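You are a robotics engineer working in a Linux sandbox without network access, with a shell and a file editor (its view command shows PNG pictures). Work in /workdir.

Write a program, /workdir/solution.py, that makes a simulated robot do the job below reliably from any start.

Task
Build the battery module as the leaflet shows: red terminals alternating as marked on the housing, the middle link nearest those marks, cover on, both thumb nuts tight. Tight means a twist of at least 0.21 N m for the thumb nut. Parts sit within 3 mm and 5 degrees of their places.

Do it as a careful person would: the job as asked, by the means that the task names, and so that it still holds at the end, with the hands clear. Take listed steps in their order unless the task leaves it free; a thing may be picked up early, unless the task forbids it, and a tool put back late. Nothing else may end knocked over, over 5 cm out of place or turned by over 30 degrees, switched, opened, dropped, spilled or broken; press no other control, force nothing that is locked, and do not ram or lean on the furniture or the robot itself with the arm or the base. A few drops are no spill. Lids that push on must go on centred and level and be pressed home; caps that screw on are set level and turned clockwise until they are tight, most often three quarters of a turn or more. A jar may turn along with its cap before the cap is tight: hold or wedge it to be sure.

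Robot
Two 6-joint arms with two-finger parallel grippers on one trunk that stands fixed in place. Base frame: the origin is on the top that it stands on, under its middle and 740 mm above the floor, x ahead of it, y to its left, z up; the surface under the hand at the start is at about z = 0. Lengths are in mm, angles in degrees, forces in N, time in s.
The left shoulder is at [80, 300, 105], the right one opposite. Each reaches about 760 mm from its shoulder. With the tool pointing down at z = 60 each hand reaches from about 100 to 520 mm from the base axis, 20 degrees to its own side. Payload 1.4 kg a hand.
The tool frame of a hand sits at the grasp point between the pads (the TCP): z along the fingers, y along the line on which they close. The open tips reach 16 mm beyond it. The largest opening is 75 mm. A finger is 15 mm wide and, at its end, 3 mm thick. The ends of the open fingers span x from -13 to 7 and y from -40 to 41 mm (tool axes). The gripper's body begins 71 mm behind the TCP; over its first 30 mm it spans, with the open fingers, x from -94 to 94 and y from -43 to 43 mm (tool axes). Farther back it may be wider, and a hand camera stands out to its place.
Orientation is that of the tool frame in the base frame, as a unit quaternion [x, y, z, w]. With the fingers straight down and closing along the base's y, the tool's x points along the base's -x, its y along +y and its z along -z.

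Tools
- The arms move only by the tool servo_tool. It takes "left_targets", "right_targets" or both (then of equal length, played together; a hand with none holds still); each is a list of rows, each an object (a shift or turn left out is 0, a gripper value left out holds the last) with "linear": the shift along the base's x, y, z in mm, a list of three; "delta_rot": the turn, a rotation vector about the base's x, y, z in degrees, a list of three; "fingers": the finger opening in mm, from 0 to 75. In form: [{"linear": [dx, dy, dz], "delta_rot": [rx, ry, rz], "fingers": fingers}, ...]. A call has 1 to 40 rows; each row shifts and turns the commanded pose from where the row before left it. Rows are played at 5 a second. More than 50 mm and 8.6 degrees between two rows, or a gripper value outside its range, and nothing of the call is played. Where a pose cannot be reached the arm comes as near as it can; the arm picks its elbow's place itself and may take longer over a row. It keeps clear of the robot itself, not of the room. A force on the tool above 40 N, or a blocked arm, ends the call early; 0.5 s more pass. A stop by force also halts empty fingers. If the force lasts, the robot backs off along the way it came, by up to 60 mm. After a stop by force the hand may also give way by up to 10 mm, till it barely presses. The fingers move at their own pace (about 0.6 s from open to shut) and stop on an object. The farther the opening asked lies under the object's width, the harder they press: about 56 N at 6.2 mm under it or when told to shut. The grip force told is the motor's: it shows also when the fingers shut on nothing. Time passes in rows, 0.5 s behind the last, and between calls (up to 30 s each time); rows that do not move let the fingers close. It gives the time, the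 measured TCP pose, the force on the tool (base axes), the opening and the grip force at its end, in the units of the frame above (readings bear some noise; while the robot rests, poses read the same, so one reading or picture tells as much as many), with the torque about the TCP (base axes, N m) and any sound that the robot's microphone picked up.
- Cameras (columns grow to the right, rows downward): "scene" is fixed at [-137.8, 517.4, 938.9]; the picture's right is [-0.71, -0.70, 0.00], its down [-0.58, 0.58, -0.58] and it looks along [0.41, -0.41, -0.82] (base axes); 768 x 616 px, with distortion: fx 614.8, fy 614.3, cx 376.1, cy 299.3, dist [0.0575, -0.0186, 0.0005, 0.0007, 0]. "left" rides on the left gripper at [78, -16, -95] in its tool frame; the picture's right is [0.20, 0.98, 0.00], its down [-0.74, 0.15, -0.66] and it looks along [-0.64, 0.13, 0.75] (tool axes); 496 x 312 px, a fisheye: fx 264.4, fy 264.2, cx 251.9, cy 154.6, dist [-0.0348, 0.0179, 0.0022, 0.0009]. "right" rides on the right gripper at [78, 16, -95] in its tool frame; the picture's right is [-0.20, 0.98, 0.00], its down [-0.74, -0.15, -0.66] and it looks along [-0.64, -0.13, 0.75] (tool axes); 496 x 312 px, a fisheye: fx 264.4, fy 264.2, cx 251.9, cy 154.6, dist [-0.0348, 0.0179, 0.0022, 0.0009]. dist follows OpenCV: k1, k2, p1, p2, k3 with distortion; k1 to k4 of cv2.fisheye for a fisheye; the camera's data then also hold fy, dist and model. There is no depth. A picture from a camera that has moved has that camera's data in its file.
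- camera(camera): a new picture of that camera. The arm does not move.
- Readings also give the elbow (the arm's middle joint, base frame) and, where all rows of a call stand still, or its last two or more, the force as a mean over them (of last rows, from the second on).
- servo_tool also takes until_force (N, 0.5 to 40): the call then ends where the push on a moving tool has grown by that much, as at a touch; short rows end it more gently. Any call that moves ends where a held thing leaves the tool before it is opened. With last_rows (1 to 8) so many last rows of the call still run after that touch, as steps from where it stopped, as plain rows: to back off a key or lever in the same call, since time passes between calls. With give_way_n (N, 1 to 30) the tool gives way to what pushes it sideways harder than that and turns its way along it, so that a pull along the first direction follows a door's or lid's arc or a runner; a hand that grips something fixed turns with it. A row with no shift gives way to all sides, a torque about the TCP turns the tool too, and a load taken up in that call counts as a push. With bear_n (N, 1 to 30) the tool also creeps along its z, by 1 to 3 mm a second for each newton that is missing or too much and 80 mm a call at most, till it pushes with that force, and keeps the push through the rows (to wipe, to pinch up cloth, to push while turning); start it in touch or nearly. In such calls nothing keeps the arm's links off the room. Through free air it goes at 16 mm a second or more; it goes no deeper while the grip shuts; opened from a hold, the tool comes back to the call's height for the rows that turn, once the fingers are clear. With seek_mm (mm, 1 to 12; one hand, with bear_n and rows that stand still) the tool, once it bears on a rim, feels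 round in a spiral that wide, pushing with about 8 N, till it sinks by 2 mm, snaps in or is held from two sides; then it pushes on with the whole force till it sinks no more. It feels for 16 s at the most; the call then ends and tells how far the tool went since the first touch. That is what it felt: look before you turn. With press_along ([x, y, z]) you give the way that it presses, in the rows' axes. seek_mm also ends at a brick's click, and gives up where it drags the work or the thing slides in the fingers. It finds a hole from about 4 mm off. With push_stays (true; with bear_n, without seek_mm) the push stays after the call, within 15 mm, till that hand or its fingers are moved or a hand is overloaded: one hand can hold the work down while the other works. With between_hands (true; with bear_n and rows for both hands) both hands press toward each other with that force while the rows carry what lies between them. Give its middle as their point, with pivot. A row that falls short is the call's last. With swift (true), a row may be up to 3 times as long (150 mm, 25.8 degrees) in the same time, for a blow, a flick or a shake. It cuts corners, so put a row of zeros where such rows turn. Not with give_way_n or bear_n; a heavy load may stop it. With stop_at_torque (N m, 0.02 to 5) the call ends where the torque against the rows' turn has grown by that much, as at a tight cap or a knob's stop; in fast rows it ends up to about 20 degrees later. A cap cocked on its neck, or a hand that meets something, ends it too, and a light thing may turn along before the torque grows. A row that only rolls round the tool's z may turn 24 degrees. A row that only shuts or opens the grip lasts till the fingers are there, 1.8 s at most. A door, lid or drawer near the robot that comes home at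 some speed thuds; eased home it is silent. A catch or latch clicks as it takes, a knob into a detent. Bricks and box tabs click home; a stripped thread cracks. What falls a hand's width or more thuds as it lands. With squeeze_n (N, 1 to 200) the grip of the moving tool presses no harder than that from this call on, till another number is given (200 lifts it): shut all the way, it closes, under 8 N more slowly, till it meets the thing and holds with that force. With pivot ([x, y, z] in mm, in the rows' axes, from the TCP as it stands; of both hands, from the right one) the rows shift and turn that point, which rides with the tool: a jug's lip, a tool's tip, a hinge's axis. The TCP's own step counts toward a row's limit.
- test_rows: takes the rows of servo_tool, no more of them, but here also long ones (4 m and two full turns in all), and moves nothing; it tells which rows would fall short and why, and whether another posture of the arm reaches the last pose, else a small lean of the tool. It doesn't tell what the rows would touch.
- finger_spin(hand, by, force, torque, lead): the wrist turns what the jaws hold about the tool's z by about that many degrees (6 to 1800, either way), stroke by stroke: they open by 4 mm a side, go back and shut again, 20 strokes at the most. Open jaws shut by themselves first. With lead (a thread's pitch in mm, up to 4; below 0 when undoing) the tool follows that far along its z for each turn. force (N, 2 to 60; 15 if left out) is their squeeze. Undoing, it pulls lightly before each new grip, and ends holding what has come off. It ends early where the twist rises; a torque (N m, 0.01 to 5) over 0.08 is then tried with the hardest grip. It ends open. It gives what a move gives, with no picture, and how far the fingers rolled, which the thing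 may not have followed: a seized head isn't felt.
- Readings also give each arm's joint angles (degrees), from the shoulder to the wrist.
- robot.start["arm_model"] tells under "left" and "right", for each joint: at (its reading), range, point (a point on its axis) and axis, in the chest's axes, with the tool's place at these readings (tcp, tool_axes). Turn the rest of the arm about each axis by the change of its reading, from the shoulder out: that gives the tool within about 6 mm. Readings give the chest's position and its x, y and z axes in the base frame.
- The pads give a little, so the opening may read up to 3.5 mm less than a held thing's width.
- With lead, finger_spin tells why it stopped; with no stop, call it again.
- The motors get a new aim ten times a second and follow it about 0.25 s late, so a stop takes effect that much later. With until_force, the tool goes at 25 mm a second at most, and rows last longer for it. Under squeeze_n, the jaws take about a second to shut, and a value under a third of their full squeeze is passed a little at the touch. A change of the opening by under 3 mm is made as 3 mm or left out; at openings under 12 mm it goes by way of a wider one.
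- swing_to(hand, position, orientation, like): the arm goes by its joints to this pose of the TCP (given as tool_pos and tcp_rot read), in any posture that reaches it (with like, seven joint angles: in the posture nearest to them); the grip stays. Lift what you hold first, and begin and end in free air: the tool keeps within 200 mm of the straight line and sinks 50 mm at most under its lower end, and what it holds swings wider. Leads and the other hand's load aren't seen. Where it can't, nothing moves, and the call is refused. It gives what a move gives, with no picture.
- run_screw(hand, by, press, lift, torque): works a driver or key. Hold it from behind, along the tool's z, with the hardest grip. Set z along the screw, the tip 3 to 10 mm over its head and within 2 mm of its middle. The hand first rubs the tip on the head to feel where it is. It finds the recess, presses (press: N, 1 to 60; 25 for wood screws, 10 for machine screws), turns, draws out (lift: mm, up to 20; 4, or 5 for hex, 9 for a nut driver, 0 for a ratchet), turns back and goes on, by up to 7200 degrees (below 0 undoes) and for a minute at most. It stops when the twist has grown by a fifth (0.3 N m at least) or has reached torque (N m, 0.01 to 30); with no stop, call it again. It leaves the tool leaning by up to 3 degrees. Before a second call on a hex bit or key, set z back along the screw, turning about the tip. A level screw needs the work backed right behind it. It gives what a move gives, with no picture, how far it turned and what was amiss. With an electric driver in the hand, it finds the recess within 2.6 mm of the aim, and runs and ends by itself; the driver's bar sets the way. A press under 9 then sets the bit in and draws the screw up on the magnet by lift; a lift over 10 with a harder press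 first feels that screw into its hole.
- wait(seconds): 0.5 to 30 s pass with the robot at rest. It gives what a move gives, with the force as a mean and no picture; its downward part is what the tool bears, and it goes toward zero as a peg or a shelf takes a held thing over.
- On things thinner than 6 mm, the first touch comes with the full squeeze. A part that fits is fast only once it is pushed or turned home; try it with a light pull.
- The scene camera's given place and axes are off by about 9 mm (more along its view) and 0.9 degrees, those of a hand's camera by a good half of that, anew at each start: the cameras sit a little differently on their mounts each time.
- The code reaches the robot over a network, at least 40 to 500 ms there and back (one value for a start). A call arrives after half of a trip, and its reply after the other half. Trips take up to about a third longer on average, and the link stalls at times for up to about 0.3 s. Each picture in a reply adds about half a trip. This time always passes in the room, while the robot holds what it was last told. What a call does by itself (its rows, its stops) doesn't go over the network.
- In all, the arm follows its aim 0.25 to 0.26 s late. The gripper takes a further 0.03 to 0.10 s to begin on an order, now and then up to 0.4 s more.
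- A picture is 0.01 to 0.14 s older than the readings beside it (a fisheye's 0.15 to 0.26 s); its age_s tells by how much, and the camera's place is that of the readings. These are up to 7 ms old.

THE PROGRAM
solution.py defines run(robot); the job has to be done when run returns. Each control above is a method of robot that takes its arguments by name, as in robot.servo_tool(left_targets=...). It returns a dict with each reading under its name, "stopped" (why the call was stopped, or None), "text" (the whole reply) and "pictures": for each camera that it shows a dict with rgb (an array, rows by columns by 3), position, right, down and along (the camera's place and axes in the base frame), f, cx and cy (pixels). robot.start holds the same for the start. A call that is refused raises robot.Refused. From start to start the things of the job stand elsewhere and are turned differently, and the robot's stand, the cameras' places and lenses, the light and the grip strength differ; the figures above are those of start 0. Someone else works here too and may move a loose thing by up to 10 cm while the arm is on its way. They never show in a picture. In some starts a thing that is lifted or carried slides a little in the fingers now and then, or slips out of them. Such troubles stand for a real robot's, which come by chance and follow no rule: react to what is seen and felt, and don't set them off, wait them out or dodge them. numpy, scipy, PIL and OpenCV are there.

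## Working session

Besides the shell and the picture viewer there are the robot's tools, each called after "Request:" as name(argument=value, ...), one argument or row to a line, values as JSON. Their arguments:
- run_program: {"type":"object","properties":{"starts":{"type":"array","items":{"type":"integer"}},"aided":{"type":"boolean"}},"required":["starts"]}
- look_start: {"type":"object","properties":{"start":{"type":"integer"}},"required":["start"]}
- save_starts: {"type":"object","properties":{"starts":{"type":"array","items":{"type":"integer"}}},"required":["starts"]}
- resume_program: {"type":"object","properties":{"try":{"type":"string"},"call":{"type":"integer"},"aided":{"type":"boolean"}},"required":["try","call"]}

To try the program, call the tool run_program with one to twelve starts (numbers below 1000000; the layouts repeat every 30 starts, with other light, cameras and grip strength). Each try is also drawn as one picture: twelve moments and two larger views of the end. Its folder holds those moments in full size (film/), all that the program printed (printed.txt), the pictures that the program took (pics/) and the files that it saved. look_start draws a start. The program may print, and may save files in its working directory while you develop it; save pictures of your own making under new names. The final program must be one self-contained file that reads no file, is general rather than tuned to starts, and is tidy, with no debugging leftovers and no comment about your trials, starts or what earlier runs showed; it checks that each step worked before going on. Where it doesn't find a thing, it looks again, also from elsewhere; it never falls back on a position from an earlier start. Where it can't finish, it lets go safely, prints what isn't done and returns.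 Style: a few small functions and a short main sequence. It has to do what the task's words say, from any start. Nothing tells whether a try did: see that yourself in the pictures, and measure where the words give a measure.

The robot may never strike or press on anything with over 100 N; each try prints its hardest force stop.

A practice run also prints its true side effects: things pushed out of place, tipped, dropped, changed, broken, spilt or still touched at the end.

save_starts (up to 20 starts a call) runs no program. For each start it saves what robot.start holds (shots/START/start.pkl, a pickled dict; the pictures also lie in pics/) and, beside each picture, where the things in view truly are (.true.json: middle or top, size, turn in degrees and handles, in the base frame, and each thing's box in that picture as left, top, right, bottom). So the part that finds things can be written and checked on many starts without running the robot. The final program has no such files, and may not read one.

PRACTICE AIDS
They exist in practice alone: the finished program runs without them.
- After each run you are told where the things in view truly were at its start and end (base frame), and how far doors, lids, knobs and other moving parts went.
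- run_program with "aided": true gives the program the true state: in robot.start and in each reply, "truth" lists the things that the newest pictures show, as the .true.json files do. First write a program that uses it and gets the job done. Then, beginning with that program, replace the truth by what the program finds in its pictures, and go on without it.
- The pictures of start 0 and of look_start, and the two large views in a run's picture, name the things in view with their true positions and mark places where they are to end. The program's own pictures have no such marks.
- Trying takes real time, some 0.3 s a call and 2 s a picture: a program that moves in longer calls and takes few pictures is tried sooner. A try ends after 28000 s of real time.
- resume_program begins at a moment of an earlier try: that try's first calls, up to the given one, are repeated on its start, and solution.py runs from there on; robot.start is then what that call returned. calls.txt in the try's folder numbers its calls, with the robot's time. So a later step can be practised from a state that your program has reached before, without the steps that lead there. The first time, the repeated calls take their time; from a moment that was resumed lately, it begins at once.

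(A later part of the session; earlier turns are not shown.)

```bash
cd /workdir/src; cat i_work.py j_main.py
```

```text
# ---------------------------------------------------------------- handling parts

# How freely each part sits in the module, and in the holder.
PLAY = {'housing': np.zeros(6), 'separator': np.array([.5, 1, 0, .7, 1.5, .7]), 'cell': np.array([.7, .9, 0, .3, .3, 1]),
        'link': np.array([1, 1, 0, 0, 0, 2]), 'cover': np.array([1.2, 1.2, 0, 0, 0, .6]), 'nut': np.array([.3, .3, 1, 0, 0, 0])}


def park(bench, arm):
    """Takes a hand away from the module."""
    with contextlib.suppress(Trouble):
        bench.travel(arm, arm.solve(shift(*arm.base[:2, 3]) @ turn(2, 25 * arm.sign) @ shift(215, 0, 220) @ aim(0, 25)))


def approach(bench, arm, tool):
    """Takes the working hand to this pose; if its way is barred, the other arm first goes aside."""
    arm.anchor()
    try:
        bench.travel(arm, arm.solve(tool))
    except Barred:
        park(bench, arm.other)
        bench.travel(arm, arm.solve(tool))


def locate(bench, arm, part, reach, enough, afresh=False):
    """Looks at a loose part from close by and anchors the hand to it. After a mishap it may lie in any way."""
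    checkpoint(bench, 'loc')
    first, group = bench.look(arm), bench.group(part)
    others, found = bench.besides(*group), []
    for body in bodies(group, afresh and part.mishaps):
        view = copy.copy(first)
        quality = match([view], body, others) - .05 if found else pinpoint([view], body, others, reach, 1.2, afresh)
        found.append((quality, view, body))
    quality, view, body = max(found, key=lambda each: each[0])
    note('locate', part.kind, quality, inv(group[0].pose) @ body.pose @ body.rest, inv(arm.tool() @ arm.mount) @ view.pose, *(q for q, _, _ in found))
    show('loc', [view], [body], others + [body])
    if quality < enough:
        bench.lose(part)
        raise Trouble(f'the {part.kind} is no longer where it was')
    change = apart(group[0].pose, body.pose @ body.rest)
    move_together(group, body.pose @ body.rest)
    if (change > (20, 7)).any():
        raise Moved(f'the {part.kind} stands otherwise than it seemed')
    arm.anchor(view)


def pick(bench, arm, part, hold):
    """Takes a loose part and lifts it clear."""
    if clearance(arm, arm.angles[None], bench.things, hold.opening)[0][0] > 5:
        arm.set_fingers(hold.opening)
    approach(bench, arm, grasp(hold, part.pose) @ shift(z=-hold.back))
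    if abs(arm.opening - hold.opening) > 2:
        arm.set_fingers(hold.opening)
    locate(bench, arm, part, 16, .33, afresh=True)
    arm.settle(grasp(hold, part.pose) @ shift(z=-24), 3)
    locate(bench, arm, part, 8, .16)
    arm.settle(grasp(hold, part.pose) @ shift(z=-7), 1.5)
    arm.settle(grasp(hold, part.pose), 1.6)
    arm.set_fingers(0)
    note('gripped', arm.opening, arm.reply[arm.side + '_grasp_force'], inv(grasp(hold, part.pose)) @ arm.tool())
    if not max(hold.width - 3.8, 1.5) < arm.opening < hold.width + (.8 if hold.width > 50 else 3):
        bench.lose(part)
        raise Trouble(f'the {part.kind} is not square between the fingers')
    arm.load, arm.hold, arm.grip = part, hold, inv(hold.pose)
    arm.follow(arm.line(shift(z=lift(part.kind, hold)) @ arm.tool(), 8))
    arm.anchor()


def measure(bench, arm, part, doubt, plane, reaches):
    """Fits the module and then a part to the views from both hands; returns the part's agreement.

    The part is sought in a plane through the tool or the seat, first close by and then more widely.
    """
    def guess(reach):
        scan(views, part, others, reach, [0], 25, plane)
        results = fit(views, module + [part], others + [part], doubts, (6, 4, 3, 2, 2))
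        note('measure', part.kind, agreement(results, part), [tuple(np.round(results[v, t]).astype(int).tolist()) for v in views for t in (part, module[0])])
        return agreement(results, part) - np.max(reach) / 600

    checkpoint(bench, 'mea')
    views, others = [bench.look(arm), bench.look(arm.other)], bench.besides(part)
    module = [thing for thing in bench.module() if thing is not part]
    for thing in module:
        thing.pose = thing.seat
    doubts = {part: doubt, **{thing: PLAY[thing.kind] for thing in module}, **dict.fromkeys(views, CAMERA_DOUBT)}
    before = views[0].pose
    fit(views, module, others + [part], doubts, (10, 8, 5, 3))
    if arm.load:
        part.pose = views[0].pose @ inv(before) @ part.pose
    worth = best_guess(views + module + [part], guess, reaches)
    show('mea', views, module + [part], others + [part])
    for view in views:
        view.arm.anchor(view)
    return worth


def line_up(bench, arm, goal):
    """Brings the held part near the goal and corrects till the cameras show it there; False if they miss it.

    Between the flat fingers a part may slide, but it can only turn about the line on which they close.
    """
    part, pinched = arm.load, inv(arm.hold.pose)
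    closing = abs(arm.hold.pose[:3, 1])
    for attempt in range(4):
        arm.settle(goal @ inv(arm.grip), 1 if attempt else 2.5)
        slide = (arm.grip @ arm.hold.pose @ PINCH - PINCH)[:3, 3] * (1, 0, 1)
        part.pose = arm.tool() @ shift(*slide) @ pinched
        if measure(bench, arm, part, np.r_[3 - 2.2 * closing, .15 + closing], arm.tool() @ turn(0, 90), (4, 24)) < .27:
            return False
        arm.grip = inv(arm.tool()) @ part.pose
        miss = to_step(inv(goal) @ part.pose)
        note('miss', miss, arm.grip @ arm.hold.pose)
        if norm(miss[:2]) < 3 and norm(miss[3:]) < 2:
            break
    return True


def hover(bench, arm, goal):
    if not line_up(bench, arm, goal):
        raise Trouble(f'the {arm.load.kind} does not show in the hand')


def lower(arm, place, height):
    """Takes the held part toward that height over a place; returns the height at which it stays."""
    arm.follow(arm.line(shift(z=height) @ place @ inv(arm.grip), 4), shake=8, touching=True)
    note('lowered', height, inv(place) @ arm.load.pose, arm.force)
    return arm.load.pose[2, 3] - place[2, 3]


def over_terminals(bench, seat):
    """A link's seat, moved to where the cells under it were last seen within their pockets."""
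    ends = []
    for end in carry(seat, [(-PITCH / 2, 0, 0), (PITCH / 2, 0, 0)]):
        cell = min((thing for thing in bench.module() if thing.kind == 'cell'), key=lambda cell: norm(cell.seat[:3, 3] - end))
        ends.append(carry(cell.pose @ inv(cell.seat), end)[0])
    x, y, _ = ends[1] - ends[0]
    return shift(*np.mean(ends, axis=0)) @ turn(2, np.degrees(np.arctan2(y, x)))


def rub(arm, place, height, radii):
    """Like lower, but slides the part twice round the place, in a spiral from one radius to another."""
    circling = turn(2, np.arange(0, 721, 45))[:, :2, 0] * np.linspace(*radii, 17)[:, None]
    arm.follow(arm.solve(np.array([shift(x, y, height) @ place @ inv(arm.grip) for x, y in circling])), touching=True)
    note('rubbed', height, inv(place) @ arm.load.pose, arm.force)
    return arm.load.pose[2, 3] - place[2, 3]


def feel(bench, arm, seat):
    """Taps the held part down at spots round its seat and rubs it about; yields the spots at which it enters.

    The spots spread along the line of sight, where the part's place is least sure.
    """
    part, height = arm.load, STAGES[arm.load.kind][-1]
    for tap in range(8):
        if tap % 2 == 0:
            hover(bench, arm, shift(z=height) @ seat)
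            middle = over_terminals(bench, seat) if part.kind == 'link' else seat
        x, y, _ = carry(turn(2, 137.5 * tap), (np.sqrt(tap), 0, 0))[0]
        spot = shift(*carry(turn(2, yaw(arm.tool() @ turn(2, 90)) + 90), (1.5 * x, .7 * y, 0))[0]) @ middle
        arm.settle(shift(z=height - 3) @ spot @ inv(arm.grip), 1 if tap else .7)
        note('tap', tap, inv(seat) @ arm.load.pose, inv(seat) @ middle)
        reached = lower(arm, spot, height - 20)
        for radii in itertools.pairwise((1.5, 2.5, 3.5, 4.5, 5.5)):
            if reached > ENTERED[part.kind]:
                reached = rub(arm, spot, height - 15, radii)
        aside = (part.pose - spot)[:2, 3]
        if reached <= ENTERED[part.kind] and norm(aside) < 5.5:
            yield shift(*aside) @ spot
    raise Trouble(f'the {part.kind} does not go into its place')


def stroke(arm, place, first, last, touching=True, **options):
    """Turns the hand from one clockwise angle to another about the axis of a nut at this place."""
    angles = np.linspace(first, last, int(abs(last - first) / 7.2) + 2)
    arm.follow(arm.solve(place @ turn(2, -angles) @ inv(arm.grip)), touching=touching, **options)


def start_thread(bench, arm, seat):
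    """Sets the held nut on its stud and turns it till it resists a light pull; returns its place."""
    for spot in feel(bench, arm, seat):
        height = arm.load.pose[2, 3] - spot[2, 3]
        with contextlib.suppress(Trouble):
            stroke(arm, shift(z=height - 3) @ spot, 0, STROKE)
        turned, free = spot @ turn(2, yaw(inv(spot) @ arm.load.pose)), False
        with contextlib.suppress(Trouble):
            free = lower(arm, turned, height + 11) > height + 5
            lower(arm, turned, height + 11 * free)
        if not free:
            return shift(z=height) @ spot


def run_down(arm, place, drag, wary):
    """One stroke with a light grip; returns the twist that it took, or None if the nut resists."""
    arm.set_fingers(0, 20)
    for first, last in itertools.pairwise(np.linspace(0, STROKE, 4 if wary else 2)):
        try:
            stroke(arm, place, first, last, stop_at_torque=.13 if wary else .4)
        except Trouble as e:
            note('stop', e)
            return None
        note('part', inv(place) @ arm.load.pose, arm.twist, arm.opening)
        if arm.twist > drag + .14 or apart(place, arm.load.pose)[0] > 7:
            return None
    return arm.twist


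def turn_home(arm, place, drag):
    """One stroke with a hard grip, in small steps; returns the torque if the nut has become tight."""
    arm.set_fingers(0)
    torques = [0]
    for angle in range(0, STROKE - 2, 3):
        stroke(arm, place, angle, angle + 3)
        torques.append(arm.twist - drag)
        note('step', angle, inv(place) @ arm.load.pose, arm.twist, arm.opening)
        if torques[-1] > TIGHT and torques[-2] > TIGHT / 2:
            return torques[-1]
    return None


def tighten(arm, hold, start):
    """Runs the nut down, stroke by stroke, and turns it tight; returns whether it got tight."""
    twists = [.1]
    for count in range(1, 45):
        place = shift(z=-min(count * STROKE / 360 * THREAD, 6)) @ start
        with contextlib.suppress(Trouble):
            arm.set_fingers(hold.width + 14)
            stroke(arm, place, -yaw(inv(place) @ arm.load.pose), 0, shake=6, touching=False)
            if apart(place, arm.load.pose)[0] > 3:
                arm.settle(place @ inv(arm.grip), 2)
            note('back', inv(place) @ arm.load.pose)
            if twists[-1] is not None:
                twists.append(run_down(arm, place, np.median(twists), wary=count > 14))
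                note('stroke', count, inv(place) @ arm.load.pose, arm.twist, arm.opening)
            else:
                twists.pop()
                if torque := turn_home(arm, place, np.median(twists)):
                    print(f'Nut tightened with {torque:.2f} N m')
                    return True
        if arm.opening < 5:
            break
    return False


def let_go(arm, hold):
    """Opens the hand a little and draws it back along its fingers or, failing that, upward."""
    arm.load = None
    arm.set_fingers(hold.width + 10)
    for goal in arm.tool() @ shift(z=-hold.back), shift(z=hold.back) @ arm.tool():
        with contextlib.suppress(Trouble):
            return arm.follow(arm.line(goal, 8))


def check_seat(bench, arm, part, seat):
    """Looks whether a part that has left the hand sits in its seat; returns whether it is seen there at all."""
    for watcher in None, arm.other, arm:
        if watcher:
            with contextlib.suppress(Trouble):
                bench.face(watcher, carry(seat, part.model.skin), 130 + part.model.radius)
        part.pose = seat
        seen = measure(bench, arm, part, np.array([2, 2, 3, 2, 2, 2]), seat @ turn(0, 90), [(0, 4), (0, 40)]) > .3
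        note('placed', seen, inv(seat) @ part.pose)
        if seen and (apart(seat, part.pose) < (3, 4)).all():
            part.seat = seat
            break
    return seen


def insert(bench, arm, hold, seat):
    """Puts the held part into its seat in the module."""
    part = arm.load
    approach(bench, arm, shift(z=STAGES[part.kind][0] + SPARE) @ seat @ inv(arm.grip))
    watch(bench, arm, part, hold, seat)
    for above in STAGES[part.kind][:-1]:
        hover(bench, arm, shift(z=above) @ seat)
    if part.kind == 'nut':
        tight = tighten(arm, hold, start_thread(bench, arm, seat))
    else:
        tight = False
        lower(arm, next(feel(bench, arm, seat)), hold.drop or -3)
    let_go(arm, hold)
    if not check_seat(bench, arm, part, seat) and not tight:
        bench.lose(part)
        raise Trouble(f'the {part.kind} does not show in its place')
    if part.kind == 'nut' and (part.seat is None or not tight):
        part.seat = seat
        bench.faults.append('a nut is not tight on the cover')


def set_down(bench, arm, hold, spot):
    """Puts the held part on the bench; after a mishap it has to be looked for there."""
    part = arm.load
    approach(bench, arm, shift(z=35) @ spot @ inv(arm.grip))
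    watch(bench, arm, part, hold, spot)
    line_up(bench, arm, shift(z=22) @ spot)
    lower(arm, spot, -3)
    let_go(arm, hold)
    part.pose = spot
    if part.mishaps:
        bench.lose(part)


def watch(bench, arm, part, hold, goal, take=None):
    """Sends the other arm to where it sees the part arrive at the goal and is out of the way.

    With the hold to take it, the part is still to be fetched.
    """
    lined_up = shift(z=STAGES[part.kind][-1]) @ goal
    plan = [*arm.solve(stops(part.kind, hold, goal, in_module(goal))), arm.solve(lined_up @ hold.pose)]
    if take:
        first = arm.solve(stops(part.kind, take, part.pose))
        plan = [first[2], *np.linspace(first[0], plan[0], 6)[:-1], *plan]
    own = carry(lined_up, part.model.skin)
    around = np.vstack([carry(thing.pose, thing.model.skin) for thing in bench.module()])
    around = around[np.argsort(norm(around - own.mean(0), axis=1))[:len(around) // 2]] if in_module(goal) else own
    points = np.vstack([each[RANDOM.choice(len(each), 80)] for each in (own, around)])
    bench.face(arm.other, points, 130 + part.model.radius, plan)


def withdraw(bench, arm):
    """Takes the hand out of a tight place, a load upward and empty fingers backward; False if it sticks."""
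    for _ in range(6):
        if clearance(arm, arm.angles[None], bench.besides(arm.load), arm.opening, arm.load)[0][0] > 12:
            break
        start = arm.tool()
        for goal in [shift(z=20) @ start, start @ shift(z=-20)][::1 if arm.load else -1]:
            with contextlib.suppress(Trouble):
                arm.follow(arm.line(goal, 8), touching=True)
                if apart(start, arm.tool())[0] < 6:
                    return False
                break
    return True


def back_off(bench, arm, hold):
    """Frees a hand after a step that went wrong: it lifts what it still holds, or opens and draws back."""
    park(bench, arm.other)
    with contextlib.suppress(Trouble):
        arm.send([{}])
    if not (arm.load and max(hold.width - 6, 1.5) < arm.opening < hold.width + 5 and withdraw(bench, arm)):
        arm.load = None
        arm.set_fingers(min(arm.opening + 12, 75))
        withdraw(bench, arm)
    with contextlib.suppress(Trouble):
        arm.follow([arm.angles] * 2, shake=8)


def account_for(bench, move):
    """Settles what has become of a part that left the hand too soon: it is at its seat, or it is lost."""
    near = in_module(move.goal) and norm((move.part.pose - move.goal)[:2, 3]) < 20 and move.part.kind != 'nut'
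    if not (near and check_seat(bench, move.arm, move.part, move.goal)):
        bench.lose(move.part)


def carry_out(bench, move):
    """Makes a move.

    A part that is still in the hand after a mishap is offered again, then put aside, at last lowered where it is.
    """
    arm, part = move.arm, move.part
    note('MOVE', move.part.kind, move.arm.side, move.take.key, move.take.back, move.take.skew, move.take.lean, move.leave.drop, move.score, move.part.pose, move.goal)
    for attempt in range(6):
        try:
            if attempt == 0:
                watch(bench, arm, part, move.leave, move.goal, move.take)
                pick(bench, arm, part, move.take)
            if attempt > (3 if part.kind == 'separator' else 1):
                move = put_aside(bench, move)
            return (insert if in_module(move.goal) else set_down)(bench, arm, move.leave, move.goal)
        except Trouble as trouble:
            print(f'Mishap: {trouble}')
            note('MISHAP', trouble)
            part.mishaps.append((arm, move.take.key, 1 if isinstance(trouble, Moved) else 4))
            checkpoint(bench, 'mis')
            carried = arm.load
            back_off(bench, arm, move.take)
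            if not arm.load:
                return account_for(bench, move) if carried else None
    with contextlib.suppress(Trouble):
        arm.follow(arm.line(shift(z=-part.pose[2, 3]) @ arm.tool(), 4), touching=True, until_force=10)
    let_go(arm, move.take)
    bench.lose(part)


def make_way(bench, kind):
    """Shifts parts of later steps that would be hard to take once the parts of this kind are in."""
    for later in list(SEATS)[list(SEATS).index(kind) + 1:]:
        for part in bench.loose(later):
            if move := rescue(bench, part):
                carry_out(bench, move)
                search(bench)


def assemble(bench, kind):
    """Brings all parts of a kind into their seats."""
    for _ in range(3 * len(SEATS[kind]) + 12):
        carry_out(bench, next_move(bench, kind, open_seats(bench, kind)))
        search(bench)
        checkpoint(bench)
        if not open_seats(bench, kind):
            return
    raise Trouble(f'not every {kind} gets into its place')


def run(robot):
    bench = Bench(robot)
    try:
        search(bench, survey(bench))
        checkpoint(bench)
        for kind in SEATS:
            make_way(bench, kind)
            assemble(bench, kind)
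    except (Trouble, robot.Refused) as trouble:
        bench.faults.append(str(trouble))
    for arm in bench.arms:
        park(bench, arm)
    seated = [thing.kind for thing in bench.module()]
    missing = [f'{len(seats) - seated.count(kind)} x {kind} not fitted' for kind, seats in SEATS.items()
               if seated.count(kind) < len(seats)]
    print('Not done: ' + '; '.join(bench.faults + missing) if bench.faults or missing else 'The module is built.')
```

```bash
cd /workdir/src; cat h_bench.py c_parts.py
```

```text
# ---------------------------------------------------------------- the bench

class Bench:
    """The robot's arms and cameras, and what is known of the things in front of them."""

    def __init__(self, robot):
        self.robot, self.arms = robot, [Arm(robot, 'left'), Arm(robot, 'right')]
        self.arms[0].other, self.arms[1].other = self.arms[::-1]
        self.overview = View(robot.start['pictures']['scene']).pose
        self.housing, self.things, self.area, self.faults = None, [], None, []
        self.lost = [Thing('holder', shift())] + [Thing('separator', slot) for slot in SLOTS]
        self.lost += [Thing(kind, shift()) for kind, seats in SEATS.items() for _ in seats if kind != 'separator']

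    def loose(self, kind):
        return [thing for thing in self.things if thing.kind == kind and thing.seat is None]

    def module(self):
        return [thing for thing in self.things if thing.seat is not None]

    def besides(self, *things):
        return [thing for thing in self.things if thing not in things]

    def group(self, thing):
        """The things that move with this one: the holder and its separators go together."""
        things = self.things + self.lost
        holder = next(each for each in things if each.kind == 'holder')
        rack = [holder] + [each for each in things if each.kind == 'separator'
                           and min(apart(holder.pose @ slot, each.pose)[0] for slot in SLOTS) < 6]
        return rack if thing in rack else [thing]

    def lose(self, thing):
        group = self.group(thing)
        self.things, self.lost = self.besides(*group), self.lost + group

    def stage(self, view):
        """Sets a view's pose, and what of the robot it shows, from the arms' postures."""
        view.pose = view.arm.tool(view.postures[view.arm][0]) @ view.arm.mount if view.arm else self.overview
        view.blockers = [(model, inv(view.pose) @ pose) for arm, posture in view.postures.items()
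                         for model, pose in arm.pieces(*posture) if (arm, model) != (view.arm, CAMERA)]
        return view

    def look(self, arm=None):
        """A new view from this arm's camera, or from the scene camera."""
        name = arm.side if arm else 'scene'
        view = View(self.robot.camera(camera=name)['pictures'][name], arm)
        view.postures = {each: (each.angles, each.opening) for each in self.arms}
        if arm:
            arm.places.append((arm.tool() @ arm.mount)[:3, 3])
        return self.stage(view)

    def travel(self, arm, goal):
        arm.anchor()
        if slack(goal) < 0:
            raise Trouble('a place is out of reach')
        arm.follow(route(arm, goal, self.besides(arm.load) + arm.other.body()))

    def face(self, arm, points, distance, plan=None):
        """Brings the arm's camera to a new place where it sees the points well, from about that far.

        With a plan (postures that the other arm will take) it keeps out of their way, looks across
        the other camera's line of sight in the last of them, and may stay where it is.
        """
        def worth(local):
            ratio = norm(local, axis=-1) / distance
            return (sample(window, view.project(local)) > .9) * (local[..., 2] > 0) * ratio ** 2 / (.5 + ratio ** 4)

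        view = copy.copy(arm.lens)
        view.arm, view.postures = arm, {arm: (arm.angles, arm.opening)}
        window = self.stage(view).depths([]) > 150
        window = cv2.erode(window.astype(np.float32), np.ones((5, 5)), borderValue=0)
        window = cv2.resize(window, None, fx=6, fy=6)
        postures, others = np.vstack([arm.angles, lookouts()]), [arm.other.angles, *(plan or [])]
        cameras = arm.tool(postures) @ arm.mount
        scores = np.concatenate([worth(carry(inv(part), points)).sum(1) for part in np.array_split(cameras, 16)])
        liking = 1 - abs(postures - arm.angles).max(1) / 900
        for place in [] if plan else arm.places[-8:]:
            liking *= np.clip(norm(cameras[:, :3, 3] - place, axis=1) / 90, .1, 1)
        if plan:
            eyes = np.vstack([cameras[:, :3, 3], (arm.other.tool(plan[-1]) @ arm.other.mount)[:3, 3]])
            rays = unit(eyes - points.mean(0))
            liking *= 1.2 - (rays[:-1] @ rays[-1]) ** 2
        liking[0] *= 1.2
        things = self.things + [piece for angles in others for piece in arm.other.body(angles)]
        rooms, found = {}, []
        for k in [0, *np.argsort(-scores * liking)[:600], *range(1, 400)]:
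            if sum(room > 22 for room in rooms.values()) < 24:
                rooms[k] = clearance(arm, postures[k][None], things, arm.opening)[0][0]
        enough = np.clip(max(rooms.values()) - 4, -12, 22)
        for k in [k for k in rooms if rooms[k] > enough][:24]:
            view.postures = {arm: (postures[k], arm.opening), arm.other: (others[-1], 30)}
            local = carry(inv(self.stage(view).pose), points)
            free = view.cast(unit(local), self.things)[0] > norm(local, axis=1) - 25
            found.append(((worth(local) * free).sum() * liking[k], k))
        for _, k in sorted(found, reverse=True)[:4]:
            with contextlib.suppress(Trouble):
                return self.travel(arm, postures[k]) if k else None
        raise Trouble(f'the {arm.side} arm finds no place to look from')


@functools.cache
def lookouts():
    """Many postures that hold a camera high over the bench, looking down."""
    postures = RANDOM.uniform((-105, -65, 38, 20, -50, -100), (105, 55, 130, 82, 50, 100), (60000, 6))
    tool = chain(postures)[-1]
    x, y, z = tool[:, :3, 3].T
    return postures[(z > 70) & (z < 300) & (np.hypot(x, y) > 170) & (tool[:, 2, :3] @ (-.64, 0, .75) < -.4)]


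def sightings(bench, views, rough=False):
    """The views that show the housing well, each with the camera's pose that this tells."""
    found = []
    for view in views:
        if len(Outline(view, bench.housing, bench.things).points) > 100:
            moved = copy.copy(view)
            if rough:
                swivel(moved, bench.housing, bench.things)
            results = fit([moved], [bench.housing], bench.things, {moved: ROUGH_CAMERA}, (10, 8, 6, 4, 3, 2))
            note('register', view.arm and view.arm.side, agreement(results, moved), inv(view.pose) @ moved.pose)
            if agreement(results, moved) > .45:
                found.append((view, moved.pose))
    return found


def register(bench, views, rough=False):
    """Calibrates the arms and the scene camera on the housing in these views."""
    for view, pose in sightings(bench, views, rough):
        if view.arm:
            view.arm.sightings.append((view.postures[view.arm][0], pose, bench.housing.pose))
            view.arm.calibrate()
        else:
            bench.overview = pose


def first_views(bench, bearings):
    """Views from close over the arms' own bases, where nothing can be in the way."""
    views = []
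    for arm in bench.arms:
        for bearing, heading in bearings:
            place = shift(*arm.base[:2, 3]) @ turn(2, bearing * arm.sign) @ shift(195, 0, 200)
            raised = [arm.angles - (0, 15, 0, 0, 0, 0)] if arm.tool()[2, 3] < 160 else []
            arm.follow(arm.sweep(*raised, arm.solve(place @ aim(heading * arm.sign, 15))))
            views.append(bench.look(arm))
    return views + [bench.look()]


def insist(bench, views, what, finder, *given):
    """What a finder makes of the views; while that is nothing, views from other places are added."""
    for bearings in [], [(-45, 25), (-10, -25)], [(15, 10), (-70, 20)]:
        views += first_views(bench, bearings) if bearings else []
        if (found := finder([bench.stage(view) for view in views], *given)) is not None:
            return found
    raise Trouble(f'the {what} is not in sight')


def survey(bench):
    """Finds the housing and the furniture and calibrates the arms; returns the views taken."""
    views = first_views(bench, [(0, 0), (-60, 0), (-25, 0)])
    for arm in bench.arms:
        arm.mount = insist(bench, views, arm.side + ' hand', spot_mount, arm)
    bench.housing = insist(bench, views, 'housing', spot_housing)
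    bench.things = [bench.housing]
    steps = [to_step(view.pose @ inv(pose) @ bench.housing.pose) for view, pose in sightings(bench, views, True)]
    bench.housing.pose = to_pose(np.mean(steps, axis=0) * (1, 1, 0, 0, 0, 1))
    bench.housing.seat = bench.housing.pose
    register(bench, views, rough=True)
    leaflet = insist(bench, views, 'leaflet', spot_leaflet, bench.housing)
    wall = spot_wall(views, bench.housing)
    middle = sum(arm.frames(arm.angles)[0][:2, 3] for arm in bench.arms) / 2
    bench.things += [leaflet, wall, Thing('mast', shift(*middle - (60, 0)))]
    x, y, _ = np.moveaxis(carry(inv(bench.housing.pose), grid_at(0)), -1, 0)
    reach = np.min([norm(GRID - arm.base[:2, 3], axis=2) for arm in bench.arms], axis=0)
    free = gap(grid_at(2).reshape(-1, 3), bench.things).reshape(reach.shape) > 0
    bench.area = (abs(x) < 640) & (y > -430) & (reach > 60) & (reach < 760) & free
    for arm, side in itertools.product(bench.arms, (-130, 130, 0)):
        points = carry(bench.housing.pose, bench.housing.model.skin[::40])
        around = carry(bench.housing.pose @ shift(side, -.4 * abs(side)), bench.housing.model.skin[::40] * (1, 2, 0))
        bench.face(arm, np.vstack([points, around]), 330 if side else 250)
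        views.append(bench.look(arm))
        register(bench, views[-1:], rough=len(arm.sightings) < 3)
    return [bench.stage(view) for view in views]


def recognise(bench, views, area):
    """Takes those of the lost things that the views show within an area back among the known ones."""
    for kind in SIGNS:
        groups = [bench.group(thing) for thing in bench.lost if thing.kind == kind == bench.group(thing)[0].kind]
        shapes = bodies(groups[0], any(group[0].mishaps for group in groups)) if groups else []
        for group, body in zip(groups, spot(shapes, views, bench.things, len(groups), area)):
            move_together(group, body.pose @ body.rest)
            bench.things, bench.lost = bench.things + group, [each for each in bench.lost if each not in group]


def explore(bench, arm, views, area):
    """A view of what the views show least of an area, and of spots that have a lost thing's colour."""
    points, seen, hints = grid_at(20)[::3, ::3][area[::3, ::3]], 0, 0
    for view in views:
        seen += view.sees(points[None], bench.things)[1][0] / (1 + (norm(points - view.pose[:3, 3], axis=1) / 550) ** 4)
    for kind in {thing.kind for thing in bench.lost} if views else ():
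        hints += cv2.blur(vote(views, *SIGNS[kind][:2], bench.things)[0], (3, 3))[::3, ::3][area[::3, ::3]] ** 2
    weights = np.exp(-1.5 * seen) + 100 * hints + np.zeros(len(points))
    chosen = RANDOM.choice(len(points), 400, p=weights / weights.sum())
    bench.face(arm, points[chosen], 330)
    return bench.look(arm)


def search(bench, views=()):
    """Looks from one place after another till no thing is lost; without views, first where it last was."""
    area = bench.area
    if bench.lost and not views:
        area = area & np.any([norm(GRID - thing.pose[:2, 3], axis=2) < 150 for thing in bench.lost], axis=0)
    for attempt in range(12):
        if len(views) > 1:
            recognise(bench, views, area)
        if not bench.lost:
            return
        area = area if attempt < 4 and area.any() else bench.area
        for arm in bench.arms:
            if attempt > 1 or norm(GRID[area].mean(0) - arm.base[:2, 3]) < 620:
                with contextlib.suppress(Trouble):
                    views = [*views[-18:], explore(bench, arm, views, area)]
    raise Trouble('not in sight: ' + ', '.join(thing.kind for thing in bench.lost))


PITCH, FLOOR, RIM, POST, SHOULDER, STUD = 38.3, 16, 55.5, 102.5, 132.5, 148
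CELL_TOP, TERMINAL, ROW, COVER_THICK = 98, 108, 16, 5
SLOTS = [shift(x, 0, 8) for x in (-42, 0, 42)]
BOTH = -1, 1
# The leaflet's steps, with the seats in the housing's frame; its marks are on the side of negative y.
SEATS = {
    'separator': [shift(k * PITCH, 0, FLOOR) for k in (-1, 0, 1)],
    'cell': [shift((k - 1.5) * PITCH, 0, FLOOR) @ turn(2, 180 * k) for k in range(4)],
    'link': [shift(k * PITCH, ROW if k else -ROW, FLOOR + CELL_TOP) for k in (-1, 0, 1)],
    'cover': [shift(0, 0, SHOULDER)],
    'nut': [shift(POST * i, 0, SHOULDER + COVER_THICK) for i in BOTH]}

MODELS = {
    'housing': Model(
        [box(0, 0, 287.4, 127.3, 0, 6, STEEL), box(0, 0, 240, 100, 6, FLOOR, STEEL)]
        + [box(100 * i, 57 * j, 28.7, 12, 6, 17, AMBER) for i in BOTH for j in BOTH]
        + [box(127.6 * i, 0, 12, 58.8, 6, 17, AMBER) for i in BOTH]
        + [box(0, 30.7 * j, 149, 3.5, FLOOR, RIM, BLACK) for j in BOTH]
        + [box(72.8 * i, 0, 3.5, 64.8, FLOOR, RIM, BLACK) for i in BOTH]
        + [box(k * PITCH, 0, 11, 62, FLOOR, RIM - 2, BLACK) for k in (-1, 0, 1)]
        + [box(k * PITCH, -32.4, 28, .4, 22.8, 44.7, RED) for k in (-1.5, .5)]
        + [rod(POST * i, 0, 7.25, FLOOR, SHOULDER, STEEL, 6) for i in BOTH]
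        + [rod(POST * i, 0, 3, SHOULDER, STUD, STEEL, 8) for i in BOTH]),
    'leaflet': Model(
        [([(-210, -95, 0), (210, -95, 0), (210, -88, 0), (-210, -88, 0)],
          [(-210, 56, 262), (210, 56, 262), (210, 63, 262), (-210, 63, 262)], PAPER),
         box(0, 4, 420, 184, 0, 3, BULK), box(0, 20, 300, 8, 0, 180, BULK)]),
    'holder': Model([box(0, 0, 123, 70, 0, 7.5, STEEL), box(0, 0, 99, 69, 7.5, 32, STEEL)]),
    'separator': Model([box(0, 0, 4, 55.4, 0, 93.7, TAN)]),
    'cell': Model(
        [box(0, 0, 25.6, 55.4, 0, 96, BLUE), box(0, 0, 24.5, 54, 96, 96.3, STEEL),
         box(0, -ROW, 21.3, 20.3, 96, CELL_TOP, RED), box(0, ROW, 21.3, 20.3, 96, CELL_TOP, BLACK)]
        + [rod(0, ROW * j, 3.5, CELL_TOP, TERMINAL, STEEL, 8) for j in BOTH]),
    'link': Model(
        [box(0, 0, 56, 17, 0, 2, COPPER), box(0, 0, 17.3, 16.5, 2, 16.5, ORANGE)]
        + [rod(19.1 * i, 0, 4.9, 1.9, 2.1, OTHER) for i in BOTH]),
    'cover': Model(
        [box(0, 0, 232, 58, 4.5, COVER_THICK, OTHER), box(0, 0, 60, 12.4, COVER_THICK, 25, BLACK)]
        + [prism([(82 * i - 7.3, -7), (82 * i + 7.3, -7), (82 * i, 6.5)], 5, 5.1, YELLOW) for i in BOTH]),
    'nut': Model(
        [rod(0, 0, 14.1, 5, 16, BRASS, 20), rod(0, 0, 6.6, .1, 5, BRASS)]
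        + [rod(0, 0, 2.8, z, z + .1, HOLE) for z in (0, 16)]),
    'mast': Model([rod(0, 0, 50, 0, 45, BULK), rod(0, 0, 42, 45, 75, BULK),
                   (rod(0, 0, 26, 75, 650, BULK, 8)[0], rod(-200, 0, 30, 75, 650, BULK, 8)[1], BULK)]),
    'wall': Model([box(0, 100, 2000, 200, 0, 900, BULK)]),
}

# Cuts through a finger, from its tip: z, front and back x, inner and outer y beyond the gap.
FINGER_CUTS = [(14.2, 5.7, -5.5, .1, 2.9), (-1.6, 5.7, -19.6, .2, 5.5),
               (-15.1, 6.1, -32, 1.1, 8.1), (-51, 6.1, -64.3, 3.2, 23.1)]


def finger(sign):
    rings = [[(front, sign * inner, z), (front, sign * outer, z), (back, sign * outer, z), (back, sign * inner, z)]
             for z, front, back, inner, outer in FINGER_CUTS]
    solids = [(low, high, BLACK) for low, high in zip(rings, rings[1:])]
    return Model(solids + [box(-45, sign * 14, 103, 26, -68, -51, BULK)])


FINGERS = {sign: finger(sign) for sign in BOTH}
GRIPPER = Model([box(-42, 0, 94, 90, -95, -66, BULK), rod(-44, 0, 32, -170, -95, BULK, 8)], 6)
CAMERA = Model([box(0, 0, 30, 30, -26, 4, BULK)], 4)
LINKS = [Model([rod(0, 0, 54, -105, 40, BULK)], 3)] + [Model([solid], 15) for solid in (
    box(0, 0, 64, 84, 25, 295, BULK), box(-52, 0, 76, 70, -20, 275, BULK),
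    box(0, 0, 64, 70, -25, 50, BULK), box(-32, 0, 126, 60, -30, 30, BULK))]


class Thing:
    """Something with a shape and a pose; once it is part of the module it also has a seat."""

    def __init__(self, kind, pose, model=None, margin=0, rest=np.eye(4)):
        self.kind, self.pose, self.model, self.margin = kind, pose, model or MODELS[kind], margin
        self.rest, self.seat, self.mishaps = rest, None, []
        self.round = kind == 'nut' and abs(rest[2, 2]) > .5


def lying(kind, pose):
    """The part, turned like this pose, with its first solid over the origin and its lowest point on the bench."""
    corners, middle = carry(pose, MODELS[kind].edges[:, 0]), np.mean(MODELS[kind].solids[0][:2], axis=(0, 1))
    return shift(*-carry(pose, middle)[0, :2], -corners[:, 2].min()) @ pose


# The ways in which a part can come to rest: upright first, then fallen over.
RESTS = {kind: [SLOTS[1] if kind == 'separator' else shift()] + [lying(kind, turn(*fall)) for fall in falls]
         for kind, falls in {'holder': [], 'cover': [], 'separator': [], 'link': [(0, 90), (0, 180)],
                             'cell': itertools.product((0, 1), (90, -90)), 'nut': [(1, 90), (1, 180)]}.items()}


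def upright(pose):
    return pose[2, 2] > .5


def bodies(things, upset=False):
    """The things as one rigid body on the bench: as it rests now and, if it may be upset, in every other way."""
    first = things[0]
    rests = sorted(RESTS[first.kind], key=lambda rest: -rest[2, :3] @ first.pose[2, :3])
    for rest in rests if upset else rests[:1]:
        slots = [rest @ inv(first.pose) @ thing.pose for thing in things]
        solids = [(carry(slot, low), carry(slot, high), colour)
                  for thing, slot in zip(things, slots) for low, high, colour in thing.model.solids]
        yield Thing(first.kind, first.pose @ inv(rests[0]), Model(solids), rest=rest)


def move_together(things, pose):
    """Moves the things as one rigid body, so that the first gets this pose."""
    change = pose @ inv(things[0].pose)
    for thing in things:
        thing.pose = change @ thing.pose
```

```bash
cd /workdir/src; cat a_frames.py b_shapes.py; cd ../dev; cat t62.py t49.py; python3 t49.py 034 | head -60
```

```text
"""Builds the battery module: separators, cells, links, cover, thumb nuts.

Every part has a solid model whose outline is fitted to the edges in the pictures. The housing
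is the landmark that calibrates the arms. Lengths are in mm and angles in degrees.
"""
import contextlib
import copy
import functools
import itertools
from collections import namedtuple

import cv2
import numpy as np
from numpy.linalg import inv, norm
from scipy.spatial.transform import Rotation


class Trouble(Exception):
    """A step did not work."""


class Barred(Trouble):
    """An arm has no free way."""


class Moved(Trouble):
    """A part is not where the plan has it."""


# ---------------------------------------------------------------- frames

def shift(x=0.0, y=0.0, z=0.0):
    pose = np.eye(4)
    pose[:3, 3] = x, y, z
    return pose


def turn(axis, degrees):
    """The turn about axis 0, 1 or 2; an array of angles gives an array of turns."""
    angle = np.radians(degrees)
    i, j = (axis + 1) % 3, (axis + 2) % 3
    pose = np.tile(np.eye(4), np.shape(angle) + (1, 1))
    pose[..., i, i] = pose[..., j, j] = np.cos(angle)
    pose[..., j, i] = np.sin(angle)
    pose[..., i, j] = -np.sin(angle)
    return pose


def frame(position, axes):
    pose = shift(*position)
    pose[:3, :3] = axes
    return pose


def to_pose(step):
    """The pose for a step of six numbers: a shift and a rotation vector."""
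    return frame(step[:3], Rotation.from_rotvec(step[3:], degrees=True).as_matrix())


def to_step(pose):
    spin = Rotation.from_matrix(pose[..., :3, :3]).as_rotvec(degrees=True)
    return np.concatenate([pose[..., :3, 3], spin], -1)


def carry(pose, points):
    """Points of a frame, seen from outside it; the pose may be an array of poses."""
    return np.asarray(points, float) @ pose[..., :3, :3].swapaxes(-1, -2) + pose[..., None, :3, 3]


def blend(first, second, share):
    """The pose that share of the way from the first to the second."""
    return first @ to_pose(share * to_step(inv(first) @ second))


def apart(first, second):
    """The distance and the angle between two poses."""
    step = to_step(inv(first) @ second)
    return np.array([norm(step[:3]), norm(step[3:])])


def yaw(pose):
    return np.degrees(np.arctan2(pose[1, 0], pose[0, 0]))


def unit(vectors):
    return vectors / (norm(vectors, axis=-1, keepdims=True) + 1e-12)


# ---------------------------------------------------------------- shapes

# A HOLE is darker than what is round it; OTHER is any colour; BULK is for rough shapes that are not fitted.
TABLE, STEEL, BLACK, AMBER, RED, BLUE, TAN, ORANGE, COPPER, BRASS, YELLOW, PAPER, HOLE, OTHER, BULK = range(15)


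def prism(corners, bottom, top, colour):
    return [(x, y, bottom) for x, y in corners], [(x, y, top) for x, y in corners], colour


def box(x, y, length, width, bottom, top, colour):
    signs = (-1, -1), (1, -1), (1, 1), (-1, 1)
    return prism([(x + i * length / 2, y + j * width / 2) for i, j in signs], bottom, top, colour)


def rod(x, y, radius, bottom, top, colour, sides=12):
    angles = np.arange(sides) * 2 * np.pi / sides
    return prism(np.c_[x + radius * np.cos(angles), y + radius * np.sin(angles)], bottom, top, colour)


class Model:
    """Convex solids, each given by its bottom ring, top ring and colour, with a margin to keep."""

    def __init__(self, solids, margin=0):
        self.margin = margin
        self.solids = [(np.array(low, float), np.array(high, float), colour) for low, high, colour in solids]
        normals, offsets, edges = [], [], []
        for low, high, _ in self.solids:
            low2, high2 = np.roll(low, -1, 0), np.roll(high, -1, 0)
            faces = np.vstack([np.cross(high2 - low, high - low2),
                               np.cross(low, low2).sum(0), np.cross(high, high2).sum(0)])
            middles = np.vstack([(low + low2 + high + high2) / 4, low.mean(0), high.mean(0)])
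            faces = unit(faces * ((middles - middles[-2:].mean(0)) * faces).sum(1, keepdims=True))
            normals.append(faces)
            offsets.append((faces * middles).sum(1))
            sides = faces[:-2]
            for edge in ((low, low2, sides, faces[-2]), (high, high2, sides, faces[-1]),
                         (low, high, sides, np.roll(sides, 1, 0))):
                edges.append(np.stack(np.broadcast_arrays(*edge), 1))
        self.first_face = np.cumsum([0] + [len(faces) for faces in normals[:-1]])
        self.normals, self.offsets, self.edges = np.vstack(normals), np.concatenate(offsets), np.vstack(edges)
        self.colours = np.array([colour for _, _, colour in solids])
        self.edge_colours = np.repeat(self.colours, [3 * len(low) for low, _, _ in solids])
        self.low, self.high = self.edges[:, 0].min(0), self.edges[:, 0].max(0)
        self.middle, self.radius = (self.low + self.high) / 2, norm(self.high - self.low) / 2

    def distance(self, points):
        """How far the points lie outside (negative: inside); near corners it errs on the low side."""
        return np.maximum.reduceat(points @ self.normals.T - self.offsets, self.first_face, 1).min(1)

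    def cast(self, pose, rays):
        """Depth and colour where rays from the origin first meet the model at this pose."""
        slopes = (rays @ pose[:3, :3] @ self.normals.T).astype(np.float32)
        slopes[slopes == 0] = 1e-9
        depths = (self.offsets - self.normals @ inv(pose)[:3, 3]).astype(np.float32) / slopes
        enter = np.maximum.reduceat(np.where(slopes < 0, depths, 0), self.first_face, 1)
        leave = np.minimum.reduceat(np.where(slopes > 0, depths, 1e5), self.first_face, 1)
        enter[enter >= leave] = np.inf
        return enter.min(1), self.colours[enter.argmin(1)]

    def skin(self):
        """Points all over the surface."""
        points, spacing = [], 9 + 1.3 * self.margin
        for low, high, _ in self.solids:
            quads = [(low[k - 1], low[k], high[k - 1], high[k]) for k in range(len(low))]
            quads += [ring[np.array([0, 1, 3, 2]) * len(ring) // 4] for ring in (low, high)]
            for a, b, c, d in quads:
                for t in np.linspace(0, 1, int(max(norm(c - a), norm(d - b)) / spacing) + 2):
                    start, end = a + t * (c - a), b + t * (d - b)
                    points.append(np.linspace(start, end, int(norm(end - start) / spacing) + 2))
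        points = np.vstack(points)
        return points[np.unique(np.round(points / (0.6 * spacing)), axis=0, return_index=True)[1]]


# gather raw postures: blocked and free
import pickle,glob,numpy as np,re
out=[]
for d in sorted(glob.glob('/workdir/runs/0*/log.pkl')):
    try: L=pickle.load(open(d,'rb'))
    except Exception as e: continue
    for k,(n,kw,r) in enumerate(L):
        if n!='servo_tool' or 'left_joint angles' not in r: continue
        s='left' if 'left_targets' in kw else 'right';o='right' if s=='left' else 'left'
        v=[v for m,v in r.items() if 'out of reach' in m]
        why='' if not v else 'body' if "robot's body" in v[0] else 'other' if 'other arm' in v[0] else 'self' if 'meet' in v[0] else 'reach'
        out.append((d.split('/')[-2],k,s,why,r[s+'_joint angles'],r[s+'_grip_width'],r[o+'_joint angles'],r[o+'_grip_width'],v[0] if v else ''))
pickle.dump(out,open('/tmp/post.pkl','wb'))
import collections;print(collections.Counter(o[3] for o in out))
import pickle,sys,glob,numpy as np
for d in sorted(glob.glob('/workdir/runs/%s*/log.pkl'%sys.argv[1])):
    L=pickle.load(open(d,'rb'))
    for k,(n,kw,r) in enumerate(L):
        v=[v for m,v in r.items() if 'out of reach' in m]
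        if v:
            s='left' if 'left_targets' in kw else 'right'
            print(d.split('/')[-2],k,s,len(kw[s+'_targets']),v[0][:150],r[s+'_joint angles'],r[s+'_tool_pos'])
034_start39 341 left 32 row 31 (row 31: the arm would meet the robot's body; short by 3.0 mm and 0.0 degrees) [86.1, 36.8, 0.0, 66.2, 49.8, 105.6, 37.7] [113.3, -207.1, 88.8]
034_start39 344 left 11 row 3 (row 3: the arm would meet the robot's body; short by 20.0 mm and 3.0 degrees) [85.7, 36.8, 0.0, 68.3, 48.6, 105.3, 37.0] [115.9, -203.0, 78.3]
034_start39 370 left 21 row 19 (row 19: the arm would meet the robot's body; short by 9.0 mm and 0.0 degrees) [87.4, 34.7, 0.0, 69.8, 48.8, 105.5, 36.9] [101.9, -197.8, 87.5]
034_start39 373 left 11 row 3 (row 3: the arm would meet the robot's body; short by 19.0 mm and 3.0 degrees) [87.1, 33.4, 0.0, 72.6, 46.1, 104.7, 36.8] [102.2, -198.0, 85.3]
034_start39 385 left 15 row 2 (row 2: the arm would meet the robot's body; short by 4.0 mm and 0.0 degrees) [76.3, 52.0, 0.0, 51.4, 60.2, 60.6, -57.2] [136.3, -221.3, 35.0]
034_start39 386 right 23 row 15 (row 15: the arm would meet the other arm; short by 9.0 mm and 1.0 degrees) [-39.6, -17.0, 0.0, 101.3, 81.5, 100.7, -6.2] [188.1, -452.7, 201.4]
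034_start51 266 left 15 row 2 (row 2: the arm would meet the robot's body; short by 3.0 mm and 0.0 degrees) [80.5, 34.6, 0.0, 82.2, 51.3, 56.0, -65.2] [74.2, -150.1, 32.3]
034_start51 278 left 16 row 4 (row 4: the arm would meet the robot's body; short by 6.0 mm and 0.0 degrees) [81.8, 35.4, 0.0, 78.8, 55.0, 60.1, -65.4] [75.7, -149.7, 37.2]
034_start54 614 left 18 row 4 (row 4: the arm would meet the robot's body; short by 11.0 mm and 0.0 degrees) [79.2, 25.1, 0.0, 101.1, 10.7, 80.7, -9.5] [133.1, -191.5, 42.9]
034_start54 621 left 18 row 17 (row 17: the arm would meet the robot's body; short by 4.0 mm and 0.0 degrees) [84.6, 43.3, 0.0, 55.2, 56.9, 99.2, 18.9] [120.6, -210.8, 83.8]
034_start54 624 left 11 row 3 (row 3: the arm would meet the robot's body; short by 20.0 mm and 3.0 degrees) [85.0, 43.6, 0.0, 55.1, 57.2, 98.6, 19.6] [115.6, -211.0, 82.3]
034_start54 629 left 18 row 1 (row 1: the arm would meet the robot's body; short by 22.0 mm and 2.0 degrees) [84.6, 44.0, 0.0, 55.1, 58.7, 98.5, 19.7] [118.0, -204.2, 76.5]
034_start54 632 left 11 row 3 (row 3: the arm would meet the robot's body; short by 20.0 mm and 3.0 degrees) [84.5, 44.0, 0.0, 55.2, 58.9, 98.5, 19.7] [118.4, -203.3, 76.3]
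034_start54 637 left 18 row 3 (row 3: the arm would meet the robot's body; short by 8.0 mm and 1.0 degrees) [82.6, 29.5, 0.0, 86.5, 30.6, 93.6, 4.9] [130.3, -187.0, 56.6]
034_start54 646 left 18 row 3 (row 3: the arm would meet the robot's body; short by 13.0 mm and 1.0 degrees) [82.2, 49.0, 0.0, 46.1, 65.5, 90.9, 4.1] [128.0, -202.5, 74.9]
034_start54 647 right 30 row 19 (row 19: the arm would meet the other arm; short by 14.0 mm and 2.0 degrees) [-58.3, -16.7, 0.0, 105.3, 61.6, 100.5, -45.4] [152.9, -567.0, 207.2]
034_start54 656 right 16 row 5 (row 5: the arm would meet the robot's body; short by 5.0 mm and 1.0 degrees) [14.8, -16.0, 0.0, 139.2, 72.0, 84.9, 27.7] [133.5, -244.3, 55.5]
034_start54 661 right 5 row 2 (row 2: the arm would meet the robot's body; short by 4.0 mm and 0.0 degrees) [14.2, -18.0, 0.0, 136.2, 75.5, 84.7, 27.2] [137.3, -244.0, 71.5]
034_start54 668 left 38 row 34 (row 34: the arm would meet the robot's body; short by 13.0 mm and 0.0 degrees) [84.9, 18.5, 0.0, 102.6, 12.9, 95.8, 4.6] [116.6, -183.4, 81.7]
034_start54 686 left 26 row 24 (row 24: the arm would meet the robot's body; short by 10.0 mm and 0.0 degrees) [86.4, 32.5, 0.0, 75.5, 42.6, 102.9, 20.5] [112.9, -192.4, 80.1]
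034_start54 690 left 11 row 3 (row 3: the arm would meet the other arm; short by 12.0 mm and 2.0 degrees) [86.4, 33.4, 0.0, 72.0, 42.8, 103.0, 20.4] [114.2, -206.2, 92.8]
034_start54 691 right 32 row 1 (row 1: the arm would meet the other arm; short by 3.0 mm and 0.0 degrees) [-19.0, -13.5, 0.0, 96.9, 80.3, 92.2, 3.9] [267.2, -375.0, 206.5]
034_start54 695 left 11 row 1 (row 1: the arm would meet the other arm; short by 9.0 mm and 1.0 degrees) [85.9, 33.9, 0.0, 71.5, 43.7, 103.3, 20.6] [119.4, -203.8, 90.5]
034_start54 696 right 26 row 9 (row 9: the arm would meet the other arm; short by 35.0 mm and 5.0 degrees) [-29.9, -15.4, 0.0, 105.5, 69.3, 100.2, 7.3] [254.7, -439.5, 180.5]
034_start54 697 right 23 row 1 (row 1: the arm would meet the other arm; short by 3.0 mm and 1.0 degrees) [-29.9, -15.4, 0.0, 105.4, 69.2, 100.2, 7.1] [254.7, -440.0, 180.8]
034_start54 698 right 40 row 12 (row 12: the arm would meet the other arm; short by 16.0 mm and 5.0 degrees) [-41.1, -17.4, 0.0, 103.9, 77.4, 91.6, 11.4] [218.9, -432.8, 188.6]
034_start54 701 left 16 row 15 (row 15: the arm would meet the robot's body; short by 6.0 mm and 0.0 degrees) [82.5, 48.8, 0.0, 43.4, 67.8, 91.6, 4.9] [127.5, -202.2, 88.3]
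034_start54 702 right 34 row 15 (row 15: the arm would meet the other arm; short by 25.0 mm and 7.0 degrees) [-70.8, -3.7, 0.0, 66.5, 69.0, 71.4, 53.1] [253.5, -592.5, 367.0]
034_start54 705 left 11 row 3 (row 3: the arm would meet the other arm; short by 19.0 mm and 3.0 degrees) [82.5, 49.5, 0.0, 41.3, 69.3, 91.7, 4.9] [127.2, -203.0, 92.0]
034_start54 711 left 18 row 9 (row 9: the arm would meet the robot's body; short by 7.0 mm and 1.0 degrees) [72.0, 49.5, 0.0, 58.4, 62.6, 69.9, 116.1] [133.7, -230.7, 48.3]
034_start54 714 left 11 row 1 (row 1: the arm would meet the robot's body; short by 22.0 mm and 1.0 degrees) [71.9, 48.8, 0.0, 61.3, 59.9, 70.3, 116.4] [134.6, -229.2, 40.5]
034_start54 715 left 15 row 1 (row 1: the arm would meet the robot's body; short by 30.0 mm and 3.0 degrees) [72.1, 48.1, 0.0, 61.6, 59.5, 70.3, 116.5] [133.3, -230.3, 44.7]
034_start54 721 right 17 row 3 (row 3: the arm would meet the robot's body; short by 7.0 mm and 0.0 degrees) [18.1, -16.6, 0.0, 137.6, 74.1, 85.6, 31.3] [131.7, -239.5, 63.1]
034_start54 728 right 11 row 1 (row 1: the arm would meet the robot's body; short by 3.0 mm and 0.0 degrees) [15.9, -18.6, 0.0, 127.4, 85.1, 85.0, 30.6] [139.6, -238.9, 111.4]
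034_start54 732 left 39 row 36 (row 36: the arm would meet the robot's body; short by 6.0 mm and 0.0 degrees) [84.6, 19.5, 0.0, 101.3, 11.7, 94.2, 3.9] [115.7, -193.8, 86.2]
034_start54 736 left 11 row 3 (row 3: the arm would meet the robot's body; short by 6.0 mm and 1.0 degrees) [84.7, 21.9, 0.0, 99.6, 11.5, 94.6, 4.3] [117.1, -201.5, 77.6]
034_start54 740 left 11 row 3 (row 3: the arm would meet the robot's body; short by 4.0 mm and 1.0 degrees) [84.6, 25.0, 0.0, 94.2, 15.0, 94.6, 4.3] [118.9, -213.1, 78.4]
034_start55 585 right 2 row 1 (row 1: the arm can't take that pose from this posture; short by 0.0 mm and 3.0 degrees) [35.4, 10.1, 0.0, 87.9, 53.4, 76.0, -26.9] [372.3, -52.6, 161.1]
034_start57 494 left 2 row 1 (row 1: the arm can't take that pose from this posture; short by 0.0 mm and 3.0 degrees) [35.4, 8.1, 0.0, 88.9, 60.6, 104.0, 34.1] [367.6, 101.6, 158.9]
034_start58 483 right 19 row 2 (row 2: the arm would meet the other arm; short by 6.0 mm and 0.0 degrees) [80.7, 37.1, 0.0, 69.8, 34.2, 88.4, 2.6] [141.8, 241.4, 86.9]
034_start58 486 right 11 row 1 (row 1: the arm would meet the other arm; short by 5.0 mm and 1.0 degrees) [80.7, 37.1, 0.0, 70.0, 33.9, 88.4, 2.7] [142.4, 242.1, 86.1]
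034_start58 493 right 9 row 1 (row 1: the arm would meet the other arm; short by 10.0 mm and 1.0 degrees) [81.2, 37.3, 0.0, 70.1, 34.5, 88.8, 3.0] [137.4, 239.8, 83.0]
034_start58 494 left 32 row 28 (row 28: the arm would meet the other arm; short by 23.0 mm and 7.0 degrees) [-13.2, -25.5, 0.0, 93.8, 80.6, 91.4, -2.7] [251.7, 351.3, 261.0]
034_start58 497 right 11 row 1 (row 1: the arm would meet the other arm; short by 7.0 mm and 0.0 degrees) [81.3, 37.2, 0.0, 70.1, 34.5, 88.8, 3.0] [137.1, 239.8, 83.5]
034_start62 278 left 18 row 3 (row 3: the arm would meet the other arm; short by 8.0 mm and 0.0 degrees) [76.1, 51.3, 0.0, 57.0, 37.0, 78.6, -1.1] [167.0, -267.3, 30.3]
034_start62 282 left 12 row 1 (row 1: the arm would meet the other arm; short by 8.0 mm and 1.0 degrees) [76.3, 52.2, 0.0, 55.7, 37.5, 78.5, -1.1] [166.0, -269.7, 28.4]
```

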